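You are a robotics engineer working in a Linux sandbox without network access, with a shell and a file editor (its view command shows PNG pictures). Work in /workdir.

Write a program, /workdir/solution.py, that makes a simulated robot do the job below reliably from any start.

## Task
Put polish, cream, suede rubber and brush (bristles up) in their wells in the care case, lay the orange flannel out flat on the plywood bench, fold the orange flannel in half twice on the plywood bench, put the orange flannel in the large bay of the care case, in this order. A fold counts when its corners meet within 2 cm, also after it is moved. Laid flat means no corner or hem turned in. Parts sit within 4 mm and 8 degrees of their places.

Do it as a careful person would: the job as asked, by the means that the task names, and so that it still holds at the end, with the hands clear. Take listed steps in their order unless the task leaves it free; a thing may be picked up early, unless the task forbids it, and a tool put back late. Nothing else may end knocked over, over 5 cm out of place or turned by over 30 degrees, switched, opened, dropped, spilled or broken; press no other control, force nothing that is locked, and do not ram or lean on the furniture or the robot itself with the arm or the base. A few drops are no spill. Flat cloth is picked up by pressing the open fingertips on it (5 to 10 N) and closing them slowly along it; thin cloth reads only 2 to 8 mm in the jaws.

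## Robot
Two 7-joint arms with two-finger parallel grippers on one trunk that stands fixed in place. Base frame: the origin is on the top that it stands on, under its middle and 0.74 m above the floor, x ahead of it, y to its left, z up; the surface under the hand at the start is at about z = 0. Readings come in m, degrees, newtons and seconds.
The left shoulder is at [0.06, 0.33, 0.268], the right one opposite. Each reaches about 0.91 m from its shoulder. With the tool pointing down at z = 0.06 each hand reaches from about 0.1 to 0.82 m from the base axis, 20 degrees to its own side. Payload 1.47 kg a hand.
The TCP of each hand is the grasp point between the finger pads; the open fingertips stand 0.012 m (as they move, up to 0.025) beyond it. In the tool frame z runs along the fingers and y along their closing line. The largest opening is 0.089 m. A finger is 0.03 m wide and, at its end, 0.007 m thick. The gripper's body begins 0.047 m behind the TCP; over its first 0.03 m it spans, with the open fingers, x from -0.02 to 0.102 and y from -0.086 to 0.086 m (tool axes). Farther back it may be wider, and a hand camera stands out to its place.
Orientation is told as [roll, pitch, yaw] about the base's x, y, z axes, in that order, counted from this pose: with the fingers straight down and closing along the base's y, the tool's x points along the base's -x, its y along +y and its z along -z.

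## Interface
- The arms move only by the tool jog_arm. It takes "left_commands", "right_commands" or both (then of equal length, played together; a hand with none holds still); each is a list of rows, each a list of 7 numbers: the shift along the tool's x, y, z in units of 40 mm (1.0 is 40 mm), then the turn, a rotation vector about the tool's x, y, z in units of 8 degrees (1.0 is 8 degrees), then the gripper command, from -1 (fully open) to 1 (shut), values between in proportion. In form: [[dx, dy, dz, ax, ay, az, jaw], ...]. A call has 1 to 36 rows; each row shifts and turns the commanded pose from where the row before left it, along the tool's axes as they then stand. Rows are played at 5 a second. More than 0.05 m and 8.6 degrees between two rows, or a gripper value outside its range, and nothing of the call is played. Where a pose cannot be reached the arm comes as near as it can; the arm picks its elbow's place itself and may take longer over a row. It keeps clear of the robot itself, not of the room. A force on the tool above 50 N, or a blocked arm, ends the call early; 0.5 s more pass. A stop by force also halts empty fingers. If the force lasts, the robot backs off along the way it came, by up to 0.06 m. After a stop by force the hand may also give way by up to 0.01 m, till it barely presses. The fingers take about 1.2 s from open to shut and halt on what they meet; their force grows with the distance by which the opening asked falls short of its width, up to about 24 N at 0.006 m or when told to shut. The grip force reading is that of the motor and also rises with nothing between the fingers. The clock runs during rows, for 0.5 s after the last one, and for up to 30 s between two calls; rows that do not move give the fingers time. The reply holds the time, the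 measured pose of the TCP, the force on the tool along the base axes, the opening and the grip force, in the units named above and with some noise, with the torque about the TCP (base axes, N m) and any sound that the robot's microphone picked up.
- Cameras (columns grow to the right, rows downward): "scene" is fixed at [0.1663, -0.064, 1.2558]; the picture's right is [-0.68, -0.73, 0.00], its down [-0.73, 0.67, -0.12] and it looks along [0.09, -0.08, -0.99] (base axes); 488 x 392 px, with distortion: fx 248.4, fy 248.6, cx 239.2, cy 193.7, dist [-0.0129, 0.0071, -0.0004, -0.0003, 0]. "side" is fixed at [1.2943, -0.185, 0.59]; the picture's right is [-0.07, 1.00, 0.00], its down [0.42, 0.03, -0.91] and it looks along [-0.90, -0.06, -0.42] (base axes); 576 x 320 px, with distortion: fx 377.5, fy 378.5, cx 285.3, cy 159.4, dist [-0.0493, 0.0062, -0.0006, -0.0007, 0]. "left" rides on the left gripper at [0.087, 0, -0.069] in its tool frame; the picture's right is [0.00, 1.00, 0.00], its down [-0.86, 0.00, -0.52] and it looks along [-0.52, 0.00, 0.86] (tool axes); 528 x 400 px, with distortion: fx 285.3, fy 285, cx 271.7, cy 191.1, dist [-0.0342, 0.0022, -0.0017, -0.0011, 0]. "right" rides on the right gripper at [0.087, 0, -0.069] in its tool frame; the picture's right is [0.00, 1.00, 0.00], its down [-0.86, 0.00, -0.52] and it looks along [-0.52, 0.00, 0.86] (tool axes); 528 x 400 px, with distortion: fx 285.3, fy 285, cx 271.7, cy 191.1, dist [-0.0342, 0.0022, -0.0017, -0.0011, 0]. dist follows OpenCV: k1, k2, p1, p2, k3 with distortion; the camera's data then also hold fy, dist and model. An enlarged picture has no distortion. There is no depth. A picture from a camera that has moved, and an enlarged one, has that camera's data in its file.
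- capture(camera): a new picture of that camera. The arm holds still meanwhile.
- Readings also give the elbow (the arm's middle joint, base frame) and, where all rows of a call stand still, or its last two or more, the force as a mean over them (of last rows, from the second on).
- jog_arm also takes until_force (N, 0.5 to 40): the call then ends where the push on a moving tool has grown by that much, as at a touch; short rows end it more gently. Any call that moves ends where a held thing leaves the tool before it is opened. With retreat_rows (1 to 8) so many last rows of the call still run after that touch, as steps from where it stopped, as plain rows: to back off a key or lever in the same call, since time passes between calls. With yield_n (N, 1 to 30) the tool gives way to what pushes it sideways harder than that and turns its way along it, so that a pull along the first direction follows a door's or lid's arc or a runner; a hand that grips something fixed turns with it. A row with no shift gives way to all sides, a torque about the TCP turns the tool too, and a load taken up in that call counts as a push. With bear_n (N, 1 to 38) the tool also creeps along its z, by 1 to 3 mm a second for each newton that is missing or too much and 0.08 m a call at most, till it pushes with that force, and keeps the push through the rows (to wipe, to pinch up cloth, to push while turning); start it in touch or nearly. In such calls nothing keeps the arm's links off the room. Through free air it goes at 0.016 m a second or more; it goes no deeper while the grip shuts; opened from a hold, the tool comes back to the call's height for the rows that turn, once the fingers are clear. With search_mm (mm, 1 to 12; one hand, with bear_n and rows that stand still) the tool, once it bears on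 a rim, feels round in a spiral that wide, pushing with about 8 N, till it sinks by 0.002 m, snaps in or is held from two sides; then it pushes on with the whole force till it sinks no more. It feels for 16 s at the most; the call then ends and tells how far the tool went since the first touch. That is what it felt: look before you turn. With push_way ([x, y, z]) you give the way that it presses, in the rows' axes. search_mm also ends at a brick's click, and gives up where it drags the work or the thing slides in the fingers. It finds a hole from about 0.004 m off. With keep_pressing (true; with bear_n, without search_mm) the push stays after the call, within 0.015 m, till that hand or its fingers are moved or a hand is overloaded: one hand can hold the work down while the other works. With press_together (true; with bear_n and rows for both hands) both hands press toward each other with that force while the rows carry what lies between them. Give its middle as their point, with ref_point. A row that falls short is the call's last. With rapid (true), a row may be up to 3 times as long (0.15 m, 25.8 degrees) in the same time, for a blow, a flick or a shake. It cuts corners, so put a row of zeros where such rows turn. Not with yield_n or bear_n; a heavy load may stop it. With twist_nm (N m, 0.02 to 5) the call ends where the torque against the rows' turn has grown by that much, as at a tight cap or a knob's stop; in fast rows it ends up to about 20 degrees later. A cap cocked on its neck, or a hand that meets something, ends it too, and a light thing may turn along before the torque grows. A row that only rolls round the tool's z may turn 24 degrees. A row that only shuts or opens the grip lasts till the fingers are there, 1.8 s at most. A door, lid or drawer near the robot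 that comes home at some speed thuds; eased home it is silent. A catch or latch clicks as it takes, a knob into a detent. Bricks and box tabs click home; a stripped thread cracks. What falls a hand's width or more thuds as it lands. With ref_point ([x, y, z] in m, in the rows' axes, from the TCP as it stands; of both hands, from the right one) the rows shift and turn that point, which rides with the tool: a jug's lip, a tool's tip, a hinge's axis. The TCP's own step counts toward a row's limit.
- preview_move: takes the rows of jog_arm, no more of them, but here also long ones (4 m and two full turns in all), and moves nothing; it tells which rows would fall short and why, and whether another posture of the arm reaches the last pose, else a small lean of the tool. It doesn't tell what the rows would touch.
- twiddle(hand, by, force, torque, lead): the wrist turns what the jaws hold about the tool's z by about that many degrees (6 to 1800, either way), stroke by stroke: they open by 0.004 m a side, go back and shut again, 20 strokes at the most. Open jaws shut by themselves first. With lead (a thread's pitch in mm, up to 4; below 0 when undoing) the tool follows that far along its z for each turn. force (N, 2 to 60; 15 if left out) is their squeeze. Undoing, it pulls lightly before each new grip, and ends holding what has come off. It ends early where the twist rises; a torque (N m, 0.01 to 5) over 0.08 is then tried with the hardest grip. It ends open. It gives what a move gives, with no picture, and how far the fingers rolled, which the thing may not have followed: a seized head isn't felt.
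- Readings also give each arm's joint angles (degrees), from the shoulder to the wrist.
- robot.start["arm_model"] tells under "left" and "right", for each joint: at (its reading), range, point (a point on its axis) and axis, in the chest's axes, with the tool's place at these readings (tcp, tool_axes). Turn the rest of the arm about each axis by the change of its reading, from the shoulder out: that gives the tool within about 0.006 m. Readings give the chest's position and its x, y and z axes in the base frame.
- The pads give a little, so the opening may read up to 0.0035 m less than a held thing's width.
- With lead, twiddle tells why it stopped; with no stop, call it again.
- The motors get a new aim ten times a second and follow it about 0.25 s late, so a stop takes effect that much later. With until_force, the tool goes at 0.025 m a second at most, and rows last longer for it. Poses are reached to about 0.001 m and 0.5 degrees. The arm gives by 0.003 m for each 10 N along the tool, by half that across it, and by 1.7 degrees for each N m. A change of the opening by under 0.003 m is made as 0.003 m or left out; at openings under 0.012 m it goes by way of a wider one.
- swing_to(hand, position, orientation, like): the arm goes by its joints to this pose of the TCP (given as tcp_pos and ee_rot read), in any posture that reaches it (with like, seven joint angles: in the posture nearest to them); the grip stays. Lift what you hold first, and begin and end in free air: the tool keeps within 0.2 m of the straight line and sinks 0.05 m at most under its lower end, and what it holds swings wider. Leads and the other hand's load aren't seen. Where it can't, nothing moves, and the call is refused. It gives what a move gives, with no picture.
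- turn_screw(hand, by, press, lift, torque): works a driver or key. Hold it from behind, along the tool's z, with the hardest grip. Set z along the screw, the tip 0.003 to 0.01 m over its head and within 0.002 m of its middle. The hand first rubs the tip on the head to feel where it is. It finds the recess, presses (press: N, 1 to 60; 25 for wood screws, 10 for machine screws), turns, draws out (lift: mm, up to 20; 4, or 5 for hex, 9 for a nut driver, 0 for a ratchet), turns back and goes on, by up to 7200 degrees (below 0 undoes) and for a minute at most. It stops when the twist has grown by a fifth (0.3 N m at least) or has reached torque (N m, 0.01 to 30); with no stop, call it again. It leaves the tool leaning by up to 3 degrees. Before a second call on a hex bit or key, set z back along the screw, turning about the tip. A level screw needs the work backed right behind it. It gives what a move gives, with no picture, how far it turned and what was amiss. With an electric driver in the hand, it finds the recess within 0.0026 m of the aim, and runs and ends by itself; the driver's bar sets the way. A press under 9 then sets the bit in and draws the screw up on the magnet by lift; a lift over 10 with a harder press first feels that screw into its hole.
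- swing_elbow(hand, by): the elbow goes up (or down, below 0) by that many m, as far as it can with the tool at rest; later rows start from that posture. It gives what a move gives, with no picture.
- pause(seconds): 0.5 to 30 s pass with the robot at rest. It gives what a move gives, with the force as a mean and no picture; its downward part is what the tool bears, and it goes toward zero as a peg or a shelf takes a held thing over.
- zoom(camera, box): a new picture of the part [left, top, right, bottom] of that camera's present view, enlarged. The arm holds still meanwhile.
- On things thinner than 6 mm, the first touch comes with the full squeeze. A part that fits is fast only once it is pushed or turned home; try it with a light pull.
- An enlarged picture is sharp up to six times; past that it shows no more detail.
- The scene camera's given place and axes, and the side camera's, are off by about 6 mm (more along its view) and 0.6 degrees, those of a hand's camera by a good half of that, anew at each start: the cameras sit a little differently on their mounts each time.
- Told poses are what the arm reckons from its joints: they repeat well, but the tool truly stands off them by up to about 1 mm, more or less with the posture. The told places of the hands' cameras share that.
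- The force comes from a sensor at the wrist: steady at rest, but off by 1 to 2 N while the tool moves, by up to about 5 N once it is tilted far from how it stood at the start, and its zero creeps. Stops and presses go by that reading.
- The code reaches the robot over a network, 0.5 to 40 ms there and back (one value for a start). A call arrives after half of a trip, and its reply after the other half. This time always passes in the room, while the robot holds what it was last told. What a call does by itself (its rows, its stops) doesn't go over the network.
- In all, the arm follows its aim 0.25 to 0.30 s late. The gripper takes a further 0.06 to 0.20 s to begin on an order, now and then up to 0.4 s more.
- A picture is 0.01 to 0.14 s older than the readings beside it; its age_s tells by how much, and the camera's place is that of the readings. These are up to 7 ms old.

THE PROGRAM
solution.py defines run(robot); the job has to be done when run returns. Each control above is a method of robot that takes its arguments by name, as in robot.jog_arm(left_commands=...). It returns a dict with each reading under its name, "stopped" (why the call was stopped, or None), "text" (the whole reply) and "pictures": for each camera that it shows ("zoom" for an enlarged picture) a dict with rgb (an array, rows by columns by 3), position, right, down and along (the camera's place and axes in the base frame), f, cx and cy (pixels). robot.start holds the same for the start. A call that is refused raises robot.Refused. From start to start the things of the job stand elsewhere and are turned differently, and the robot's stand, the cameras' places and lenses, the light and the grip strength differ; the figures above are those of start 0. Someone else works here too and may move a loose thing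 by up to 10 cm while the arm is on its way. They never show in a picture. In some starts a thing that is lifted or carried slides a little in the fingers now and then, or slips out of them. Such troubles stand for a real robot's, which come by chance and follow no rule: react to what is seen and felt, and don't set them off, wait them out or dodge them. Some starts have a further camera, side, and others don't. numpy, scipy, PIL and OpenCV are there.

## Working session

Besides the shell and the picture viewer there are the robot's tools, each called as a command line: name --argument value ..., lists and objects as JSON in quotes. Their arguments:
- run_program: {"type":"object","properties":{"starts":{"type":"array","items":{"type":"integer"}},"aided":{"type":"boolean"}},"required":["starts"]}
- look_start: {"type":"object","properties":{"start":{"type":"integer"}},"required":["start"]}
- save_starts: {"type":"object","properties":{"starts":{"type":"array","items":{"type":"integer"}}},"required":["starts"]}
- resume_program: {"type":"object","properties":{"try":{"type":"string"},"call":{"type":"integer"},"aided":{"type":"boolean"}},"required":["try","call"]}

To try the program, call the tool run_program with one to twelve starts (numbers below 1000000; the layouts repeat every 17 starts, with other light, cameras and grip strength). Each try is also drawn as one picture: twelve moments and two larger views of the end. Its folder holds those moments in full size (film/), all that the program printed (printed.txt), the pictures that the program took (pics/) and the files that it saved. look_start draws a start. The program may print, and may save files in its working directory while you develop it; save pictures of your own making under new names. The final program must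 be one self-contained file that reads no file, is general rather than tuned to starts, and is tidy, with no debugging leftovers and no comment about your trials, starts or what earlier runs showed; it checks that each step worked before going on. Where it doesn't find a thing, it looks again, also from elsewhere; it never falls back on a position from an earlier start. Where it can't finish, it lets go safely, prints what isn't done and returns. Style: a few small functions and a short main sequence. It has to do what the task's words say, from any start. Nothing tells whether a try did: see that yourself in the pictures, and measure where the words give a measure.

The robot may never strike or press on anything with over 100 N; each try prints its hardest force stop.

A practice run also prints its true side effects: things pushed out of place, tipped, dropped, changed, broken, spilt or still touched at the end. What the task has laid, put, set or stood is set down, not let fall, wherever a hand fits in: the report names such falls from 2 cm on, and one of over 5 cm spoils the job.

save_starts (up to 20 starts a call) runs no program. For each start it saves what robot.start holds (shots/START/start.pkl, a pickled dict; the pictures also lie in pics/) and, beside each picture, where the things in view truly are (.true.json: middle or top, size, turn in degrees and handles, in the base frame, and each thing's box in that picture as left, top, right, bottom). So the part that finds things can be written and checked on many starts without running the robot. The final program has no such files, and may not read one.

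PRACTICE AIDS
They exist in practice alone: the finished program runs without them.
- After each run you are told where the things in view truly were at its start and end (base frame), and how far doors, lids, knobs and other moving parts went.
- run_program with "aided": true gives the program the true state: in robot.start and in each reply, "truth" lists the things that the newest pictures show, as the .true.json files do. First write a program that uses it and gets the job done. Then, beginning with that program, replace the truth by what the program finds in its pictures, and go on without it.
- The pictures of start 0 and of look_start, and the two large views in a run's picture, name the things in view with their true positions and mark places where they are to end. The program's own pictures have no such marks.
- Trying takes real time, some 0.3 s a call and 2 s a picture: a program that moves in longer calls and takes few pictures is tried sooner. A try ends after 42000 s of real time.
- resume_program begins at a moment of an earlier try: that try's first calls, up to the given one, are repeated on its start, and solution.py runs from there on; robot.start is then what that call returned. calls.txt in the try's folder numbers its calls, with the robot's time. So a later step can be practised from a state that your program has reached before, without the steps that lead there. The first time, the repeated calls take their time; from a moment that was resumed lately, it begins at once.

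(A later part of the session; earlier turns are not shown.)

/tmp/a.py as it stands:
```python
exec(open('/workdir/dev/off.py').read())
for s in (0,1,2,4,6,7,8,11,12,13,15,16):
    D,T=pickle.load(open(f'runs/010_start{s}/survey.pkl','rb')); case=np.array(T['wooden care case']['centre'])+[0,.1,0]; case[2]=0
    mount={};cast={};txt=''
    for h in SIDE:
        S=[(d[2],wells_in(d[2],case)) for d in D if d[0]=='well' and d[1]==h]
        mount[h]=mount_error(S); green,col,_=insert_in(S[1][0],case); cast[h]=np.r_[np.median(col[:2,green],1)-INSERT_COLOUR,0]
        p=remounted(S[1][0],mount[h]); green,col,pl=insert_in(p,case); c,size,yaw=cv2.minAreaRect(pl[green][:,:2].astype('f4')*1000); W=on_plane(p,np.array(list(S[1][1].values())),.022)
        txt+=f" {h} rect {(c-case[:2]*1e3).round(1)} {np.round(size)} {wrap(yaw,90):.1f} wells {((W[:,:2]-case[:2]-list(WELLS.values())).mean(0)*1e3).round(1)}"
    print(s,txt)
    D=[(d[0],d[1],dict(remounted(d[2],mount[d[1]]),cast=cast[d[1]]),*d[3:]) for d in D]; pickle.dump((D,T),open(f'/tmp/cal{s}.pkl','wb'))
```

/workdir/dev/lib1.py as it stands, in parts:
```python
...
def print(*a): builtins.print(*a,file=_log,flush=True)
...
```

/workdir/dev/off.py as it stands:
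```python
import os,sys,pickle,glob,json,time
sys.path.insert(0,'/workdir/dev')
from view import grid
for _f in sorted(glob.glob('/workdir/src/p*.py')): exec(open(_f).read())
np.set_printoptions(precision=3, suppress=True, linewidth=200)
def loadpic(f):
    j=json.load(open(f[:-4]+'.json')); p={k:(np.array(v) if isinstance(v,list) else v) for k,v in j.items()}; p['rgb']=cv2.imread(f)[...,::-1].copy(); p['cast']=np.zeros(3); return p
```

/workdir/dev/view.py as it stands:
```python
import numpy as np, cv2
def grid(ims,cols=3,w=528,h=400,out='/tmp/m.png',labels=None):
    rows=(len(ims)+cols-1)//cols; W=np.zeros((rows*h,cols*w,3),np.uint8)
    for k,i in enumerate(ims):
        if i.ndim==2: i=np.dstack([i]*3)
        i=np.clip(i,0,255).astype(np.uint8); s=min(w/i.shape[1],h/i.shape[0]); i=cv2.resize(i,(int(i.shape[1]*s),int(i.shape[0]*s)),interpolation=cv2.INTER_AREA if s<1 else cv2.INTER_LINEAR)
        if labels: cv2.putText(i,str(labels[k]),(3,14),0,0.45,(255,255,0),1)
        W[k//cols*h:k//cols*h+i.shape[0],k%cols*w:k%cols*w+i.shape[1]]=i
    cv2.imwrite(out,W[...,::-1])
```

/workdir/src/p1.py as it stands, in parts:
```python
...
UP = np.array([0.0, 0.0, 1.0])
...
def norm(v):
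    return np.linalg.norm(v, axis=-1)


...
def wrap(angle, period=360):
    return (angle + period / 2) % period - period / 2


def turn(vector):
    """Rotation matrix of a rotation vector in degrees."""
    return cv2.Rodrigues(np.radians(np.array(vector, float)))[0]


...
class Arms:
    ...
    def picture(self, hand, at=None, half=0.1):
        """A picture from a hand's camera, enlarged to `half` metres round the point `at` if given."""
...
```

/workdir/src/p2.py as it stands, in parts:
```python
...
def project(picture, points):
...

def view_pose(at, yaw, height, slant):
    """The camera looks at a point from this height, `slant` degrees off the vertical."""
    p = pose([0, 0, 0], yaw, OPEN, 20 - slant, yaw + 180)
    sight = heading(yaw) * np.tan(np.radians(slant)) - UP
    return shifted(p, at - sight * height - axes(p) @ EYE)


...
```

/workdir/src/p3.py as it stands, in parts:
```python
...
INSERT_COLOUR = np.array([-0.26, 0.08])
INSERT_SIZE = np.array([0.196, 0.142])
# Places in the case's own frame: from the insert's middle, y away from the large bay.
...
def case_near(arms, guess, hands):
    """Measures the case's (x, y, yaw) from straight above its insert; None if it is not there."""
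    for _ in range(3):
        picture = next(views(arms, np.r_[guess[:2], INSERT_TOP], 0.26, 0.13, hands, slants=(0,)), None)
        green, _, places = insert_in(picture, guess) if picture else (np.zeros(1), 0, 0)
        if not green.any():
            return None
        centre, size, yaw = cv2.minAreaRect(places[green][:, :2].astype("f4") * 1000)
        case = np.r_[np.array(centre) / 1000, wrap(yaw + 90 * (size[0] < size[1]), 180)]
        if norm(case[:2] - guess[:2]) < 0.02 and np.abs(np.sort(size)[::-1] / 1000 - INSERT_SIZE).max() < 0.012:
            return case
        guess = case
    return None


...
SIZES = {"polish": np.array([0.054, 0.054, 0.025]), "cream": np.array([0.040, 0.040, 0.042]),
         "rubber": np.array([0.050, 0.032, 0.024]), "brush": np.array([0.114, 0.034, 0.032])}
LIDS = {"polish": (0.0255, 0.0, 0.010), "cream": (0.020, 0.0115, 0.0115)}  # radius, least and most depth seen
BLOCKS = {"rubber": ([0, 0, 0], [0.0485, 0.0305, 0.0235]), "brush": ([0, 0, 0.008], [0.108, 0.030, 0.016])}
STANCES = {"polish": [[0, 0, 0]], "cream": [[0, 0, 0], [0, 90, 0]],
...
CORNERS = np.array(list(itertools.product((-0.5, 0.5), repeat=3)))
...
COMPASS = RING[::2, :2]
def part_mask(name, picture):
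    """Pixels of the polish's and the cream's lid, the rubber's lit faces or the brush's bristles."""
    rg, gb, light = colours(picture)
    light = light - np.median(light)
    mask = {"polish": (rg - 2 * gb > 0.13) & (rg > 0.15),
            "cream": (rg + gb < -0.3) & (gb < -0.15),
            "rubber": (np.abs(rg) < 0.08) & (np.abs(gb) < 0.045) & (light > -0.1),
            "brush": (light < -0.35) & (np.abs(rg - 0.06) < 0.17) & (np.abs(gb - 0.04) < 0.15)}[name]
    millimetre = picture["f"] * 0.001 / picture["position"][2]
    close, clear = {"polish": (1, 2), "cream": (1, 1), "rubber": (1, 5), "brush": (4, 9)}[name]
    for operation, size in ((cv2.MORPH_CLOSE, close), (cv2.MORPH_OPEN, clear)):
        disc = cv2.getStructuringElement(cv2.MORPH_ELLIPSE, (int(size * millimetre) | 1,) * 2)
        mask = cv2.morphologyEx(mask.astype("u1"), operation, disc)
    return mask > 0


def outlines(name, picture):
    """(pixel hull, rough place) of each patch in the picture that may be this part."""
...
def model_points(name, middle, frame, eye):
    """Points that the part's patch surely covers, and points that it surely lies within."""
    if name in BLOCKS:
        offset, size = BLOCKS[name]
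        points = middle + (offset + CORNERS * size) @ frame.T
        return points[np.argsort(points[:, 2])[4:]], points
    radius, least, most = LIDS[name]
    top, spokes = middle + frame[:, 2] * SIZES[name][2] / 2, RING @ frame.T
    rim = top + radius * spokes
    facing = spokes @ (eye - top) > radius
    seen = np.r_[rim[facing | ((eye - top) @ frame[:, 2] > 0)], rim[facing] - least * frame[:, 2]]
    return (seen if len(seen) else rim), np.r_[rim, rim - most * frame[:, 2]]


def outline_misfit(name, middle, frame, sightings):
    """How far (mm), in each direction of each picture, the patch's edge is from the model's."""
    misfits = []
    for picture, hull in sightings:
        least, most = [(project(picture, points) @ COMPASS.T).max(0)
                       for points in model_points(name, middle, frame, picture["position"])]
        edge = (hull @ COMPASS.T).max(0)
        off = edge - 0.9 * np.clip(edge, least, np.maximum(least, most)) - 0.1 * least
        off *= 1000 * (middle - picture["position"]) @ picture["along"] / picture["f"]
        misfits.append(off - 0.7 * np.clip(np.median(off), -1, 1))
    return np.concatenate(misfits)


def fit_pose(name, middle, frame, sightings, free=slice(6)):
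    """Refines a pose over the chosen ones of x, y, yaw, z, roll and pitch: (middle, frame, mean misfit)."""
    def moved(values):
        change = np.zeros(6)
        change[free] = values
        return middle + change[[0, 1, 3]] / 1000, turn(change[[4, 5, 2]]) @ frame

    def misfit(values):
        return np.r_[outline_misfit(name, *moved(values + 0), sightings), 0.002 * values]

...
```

View /tmp/m.png

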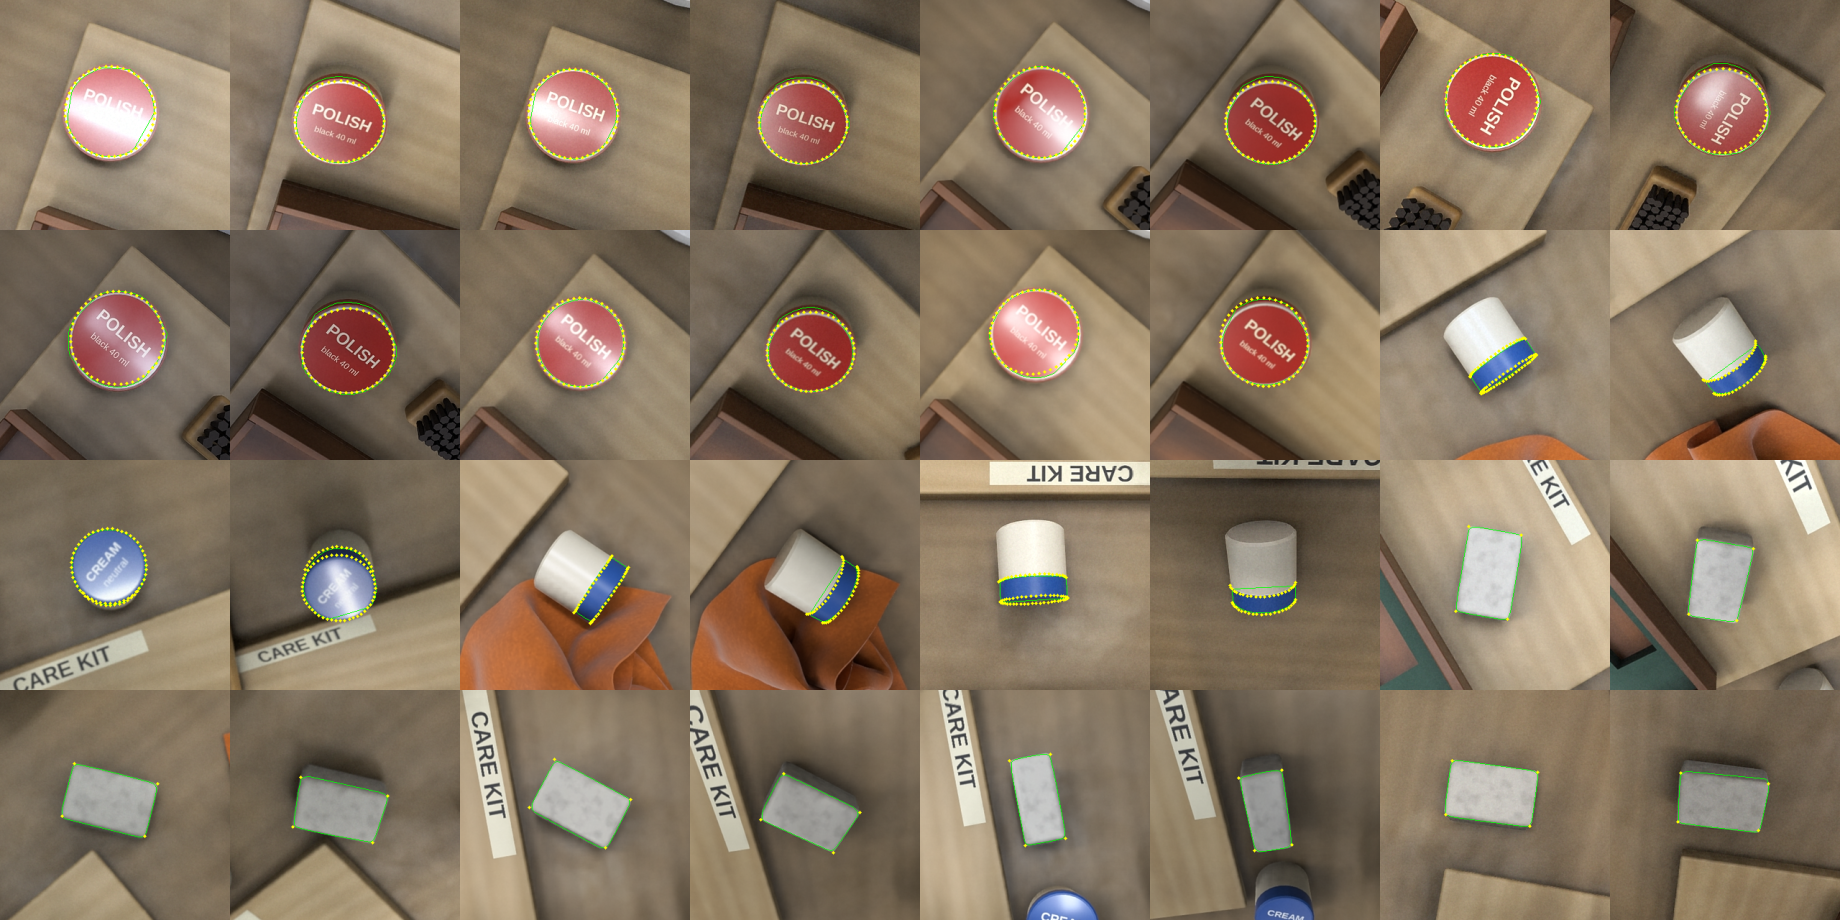

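```bash
cd /workdir; python3 - <<'E'
s=open('src/p3.py').read()
s=s.replace('''BLOCKS = {"rubber": ([0, 0, 0], [0.0485, 0.0305, 0.0235]), "brush": ([0, 0, 0.008], [0.108, 0.030, 0.016])}''','''BLOCKS = {"rubber": ([0, 0, 0], [0.0485, 0.0305, 0.0235]), "brush": ([0, 0, 0.008], [0.108, 0.030, 0.016])}''')
open('src/p3.py','w').write(s)
E
cat > /tmp/b.py <<'E'
exec(open('/workdir/dev/off.py').read())
ims=[]
for tn,n in (('grey suede rubber','rubber'),('shoe brush','brush'),('red polish tin','polish'),('blue cream jar','cream')):
  data=[]
  for s in (0,1,2,4,6,7,8,11,12,13,15,16):
    D,T=pickle.load(open(f'/tmp/cal{s}.pkl','rb')); t=T[tn]; c=np.array(t['centre']); P=[d[2] for d in D if d[0]==tn]
    if t['tilt'] or any(norm((p['position']-c)[:2])>0.13 for p in P): continue
    S=[(p,[o for o in outlines(n,p) if norm((o[1]-c)[:2])<0.03][0][0]) for p in P]; data.append((c-[0,0,.0005*(n=='polish')],turn(t['yaw']*UP),S))
    if n=='brush' and s in (0,2,7,12):
        for p,hull in S:
            im=p['rgb'].copy(); cv2.polylines(im,[cv2.convexHull(hull.astype(np.int32))],True,(0,255,0),1)
            for q in project(p,c+(CORNERS*SIZES[n])@turn(t['yaw']*UP).T): cv2.circle(im,tuple(q.astype(int)),2,(255,255,0),-1)
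            ims.append(im[20:380,84:444])
  def res(x):
    if n in BLOCKS: BLOCKS[n]=([0,0,x[3]/1e3],x[:3]/1e3)
    else: LIDS[n]=tuple(x[:3]/1e3); SIZES[n][2]=x[3]/1e3
    return np.r_[np.concatenate([outline_misfit(n,c,f,S) for c,f,S in data]),0.02*(x-x0)]
  x0=np.r_[BLOCKS[n][1],BLOCKS[n][0][2]]*1e3 if n in BLOCKS else np.r_[LIDS[n],SIZES[n][2]]*1e3
  r=least_squares(res,x0,loss='soft_l1',f_scale=.4); print(n,x0,r.x,np.abs(r.fun).mean())
grid(ims,4,360,360)
E
python3 /tmp/b.py
```

```text
rubber [48.5 30.5 23.5  0. ] [ 47.184  28.758  66.336 -22.521] 0.3409294711654469
brush [108.  30.  16.   8.] [ 99.586  24.528  74.155 -21.535] 0.6416421444274896
polish [25.5  0.  10.  25. ] [ 24.894   1.144 104.977  28.375] 0.5783522122969883
cream [20.  11.5 11.5 42. ] [19.85   0.    31.467 39.625] 0.328586369061028
```

View /tmp/m.png

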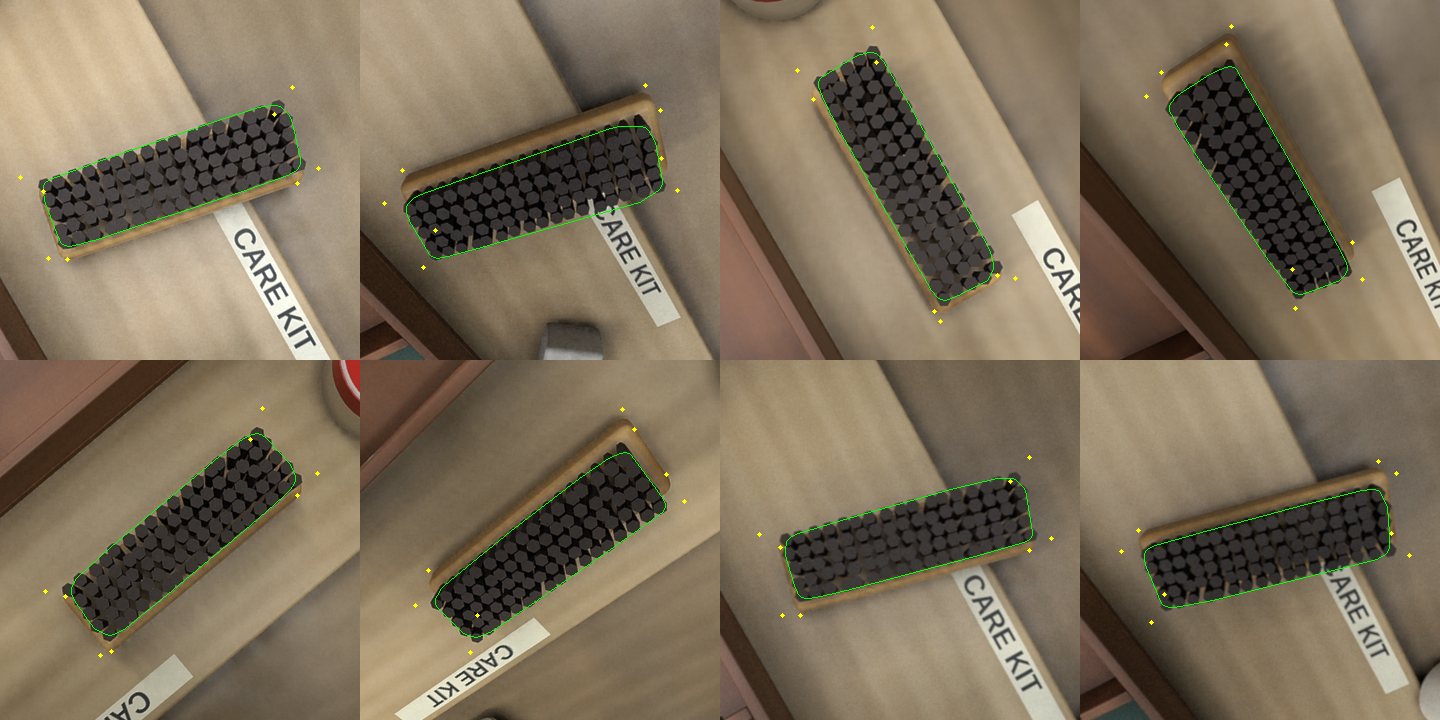

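```bash
cd /workdir; python3 - <<'E'
s=open('src/p3.py').read()
s=s.replace('''BLOCKS = {"rubber": ([0, 0, 0], [0.0485, 0.0305, 0.0235]), "brush": ([0, 0, 0.008], [0.108, 0.030, 0.016])}''','''BLOCKS = {"rubber": ([0, 0, 0], [0.0430, 0.0250, 0.0185]), "brush": ([0, 0, 0.009], [0.097, 0.021, 0.010])}
ROUNDING = 0.003  # of the blocks' edges''')
s=s.replace("return points[np.argsort(points[:, 2])[4:]], points","return points[np.argsort(points[:, 2])[4 * (name == \"rubber\"):]], points")
s=s.replace('''        edge = (hull @ COMPASS.T).max(0)
        off = edge - 0.9 * np.clip(edge, least, np.maximum(least, most)) - 0.1 * least
        off *= 1000 * (middle - picture["position"]) @ picture["along"] / picture["f"]''','''        pixel = (middle - picture["position"]) @ picture["along"] / picture["f"]
        edge = (hull @ COMPASS.T).max(0) - ROUNDING * (name in BLOCKS) / pixel
        off = 1000 * pixel * (edge - 0.9 * np.clip(edge, least, np.maximum(least, most)) - 0.1 * least)''')
s=s.replace('"rubber": (1, 5), "brush": (4, 9)','"rubber": (1, 5), "brush": (3, 6)').replace("moved(values + 0)","moved(values)")
s=s.replace('''        centre, size, yaw = cv2.minAreaRect(places[green][:, :2].astype("f4") * 1000)
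        case = np.r_[np.array(centre) / 1000, wrap(yaw + 90 * (size[0] < size[1]), 180)]
        if norm(case[:2] - guess[:2]) < 0.02 and np.abs(np.sort(size)[::-1] / 1000 - INSERT_SIZE).max() < 0.012:
''','''        case, size = rectangle(places[border(green)])
        if norm(case[:2] - guess[:2]) < 0.02 and np.abs(size - INSERT_SIZE).max() < 0.012:
''').replace("np.array([0.196, 0.142])","np.array([0.196, 0.138])")
open('src/p3.py','w').write(s)
s=open('src/p2.py').read()
s=s.replace('''def view_pose(''','''def border(mask):
    """The outer edge of a mask's largest piece as an index, in order round it."""
    contours, _ = cv2.findContours(mask.astype("u1"), cv2.RETR_EXTERNAL, cv2.CHAIN_APPROX_NONE)
    return tuple(max(contours, key=len)[:, 0, ::-1].T)


def rectangle(points):
    """The rectangle that best fits an outline: (x, y, yaw of the long side) and its two sides."""
    def misfit(box):
        local = (points[:, :2] * 1000 - box[:2]) @ turn(box[2] * UP)[:2, :2]
        return (np.abs(local) - box[3:] / 2).max(1)

    centre, size, yaw = cv2.minAreaRect(points[:, :2].astype("f4") * 1000)
    x, y, yaw, *size = least_squares(misfit, np.r_[centre, yaw, size], loss="cauchy").x
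    return np.array([x / 1000, y / 1000, wrap(yaw + 90 * (size[0] < size[1]), 180)]), np.sort(size)[::-1] / 1000


def view_pose(''')
open('src/p2.py','w').write(s)
s=open('/tmp/b.py').read().replace("0.02*(x-x0)","0.5*(x-x0)"); open('/tmp/b.py','w').write(s)
s=open('/tmp/a.py').read().replace("c,size,yaw=cv2.minAreaRect(pl[green][:,:2].astype('f4')*1000)","c,size=rectangle(pl[border(green)]); yaw=c[2]; c=c[:2]*1e3; size=size*1e3"); open('/tmp/a.py','w').write(s)
E
python3 /tmp/a.py | head -6; python3 /tmp/b.py; python3 dev/tp.py rubber brush
```

```text
0  left rect [0.3 0.1] [198. 139.] 0.3 wells [0.1 0.7] right rect [-0.5  0.5] [197. 138.] 0.1 wells [-0.6  0.9]
1  left rect [-0.1 -0. ] [197. 138.] 0.7 wells [-0.2  0.7] right rect [-0.1 -0.3] [197. 138.] 0.2 wells [-0.3  0.2]
2  left rect [ 0.7 -0.2] [197. 138.] 0.2 wells [0.5 0.4] right rect [ 0.4 -1.5] [196. 138.] 0.2 wells [ 0. -1.]
4  left rect [-0.1 -0.5] [197. 138.] 0.2 wells [-0.3 -0. ] right rect [-0.1 -0.5] [194. 135.] -0.1 wells [-0.4 -0.1]
6  left rect [-0.1 -0.7] [196. 137.] -0.1 wells [-0.3 -0.2] right rect [ 0.6 -0.5] [198. 139.] -0.1 wells [ 0.2 -0.1]
7  left rect [-0.5 -0.2] [197. 138.] -0.2 wells [-0.6  0.2] right rect [-0.2 -0.5] [198. 139.] -0.1 wells [-0.4 -0.1]
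rubber [43.  25.  18.5  0. ] [42.9   24.856 18.764  0.123] 0.31407380947698493
brush [97. 21. 10.  9.] [97.327 22.612  6.369 11.236] 0.6501953337229299
polish [25.5  0.  10.  25. ] [25.012 -0.021 16.098 27.786] 0.5938906826197217
cream [20.  11.5 11.5 42. ] [19.779  3.376 12.28  40.219] 0.35812309765715683
rubber 0 [-0.2  0.7  0. ] yaw 0.1 tilt 0/0 misfit 0.17 t 0.3
rubber 1 [-0.8 -0.1  0. ] yaw 0.1 tilt 0/0 misfit 0.29 t 0.3
rubber 2 [0. 0. 0.] yaw 0.6 tilt 0/0 misfit 0.28 t 0.3
rubber 6 [-0.6 -0.4  0. ] yaw 0.2 tilt 90/90 misfit 0.22 t 0.3
rubber 7 [-0.4  0.   0. ] yaw 0.3 tilt 0/0 misfit 0.14 t 0.3
rubber 8 [ 0.4 -0.2 -6.4] yaw -0.7 tilt 9/22 misfit 0.36 t 0.3
rubber 11 [0.3 0.  0. ] yaw 1.0 tilt 0/0 misfit 0.17 t 0.3
rubber 12 [-0.1 -0.2  0. ] yaw -0.3 tilt 0/0 misfit 0.14 t 0.3
rubber 15 [-0.3  0.6 -0.8] yaw 0.4 tilt 20/20 misfit 0.18 t 0.3
rubber 16 [-0.6 -0.1  0. ] yaw 0.4 tilt 0/0 misfit 0.16 t 0.3
brush 0 [-0.5  0.9  3.4] yaw -0.2 tilt 1/0 misfit 0.30 t 0.1
brush 1 [-0.7  0.7 -0. ] yaw 0.2 tilt 16/10 misfit 0.77 t 0.1
brush 2 [0.  0.1 0.6] yaw -0.4 tilt 3/0 misfit 0.28 t 0.1
brush 4 [-0.2 -0.1  0. ] yaw -0.0 tilt 0/0 misfit 0.48 t 0.1
brush 6 [-0.9 -0.3  1.1] yaw -0.4 tilt 4/0 misfit 0.33 t 0.1
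brush 7 [-0.9  0.1  1. ] yaw -1.3 tilt 2/0 misfit 0.33 t 0.1
brush 8 [-0.2  0.   0. ] yaw 0.1 tilt 0/0 misfit 0.47 t 0.1
brush 11 [-0.6  0.4  2.5] yaw -0.4 tilt 3/0 misfit 0.56 t 0.1
brush 12 [-0.8  0.5  0. ] yaw -1.3 tilt 0/0 misfit 0.37 t 0.1
brush 13 [-0.  -0.  -0.1] yaw 0.1 tilt 11/10 misfit 0.45 t 0.1
brush 15 [-0.4  0.2  0.5] yaw -0.5 tilt 4/0 misfit 0.33 t 0.1
brush 16 missing
```

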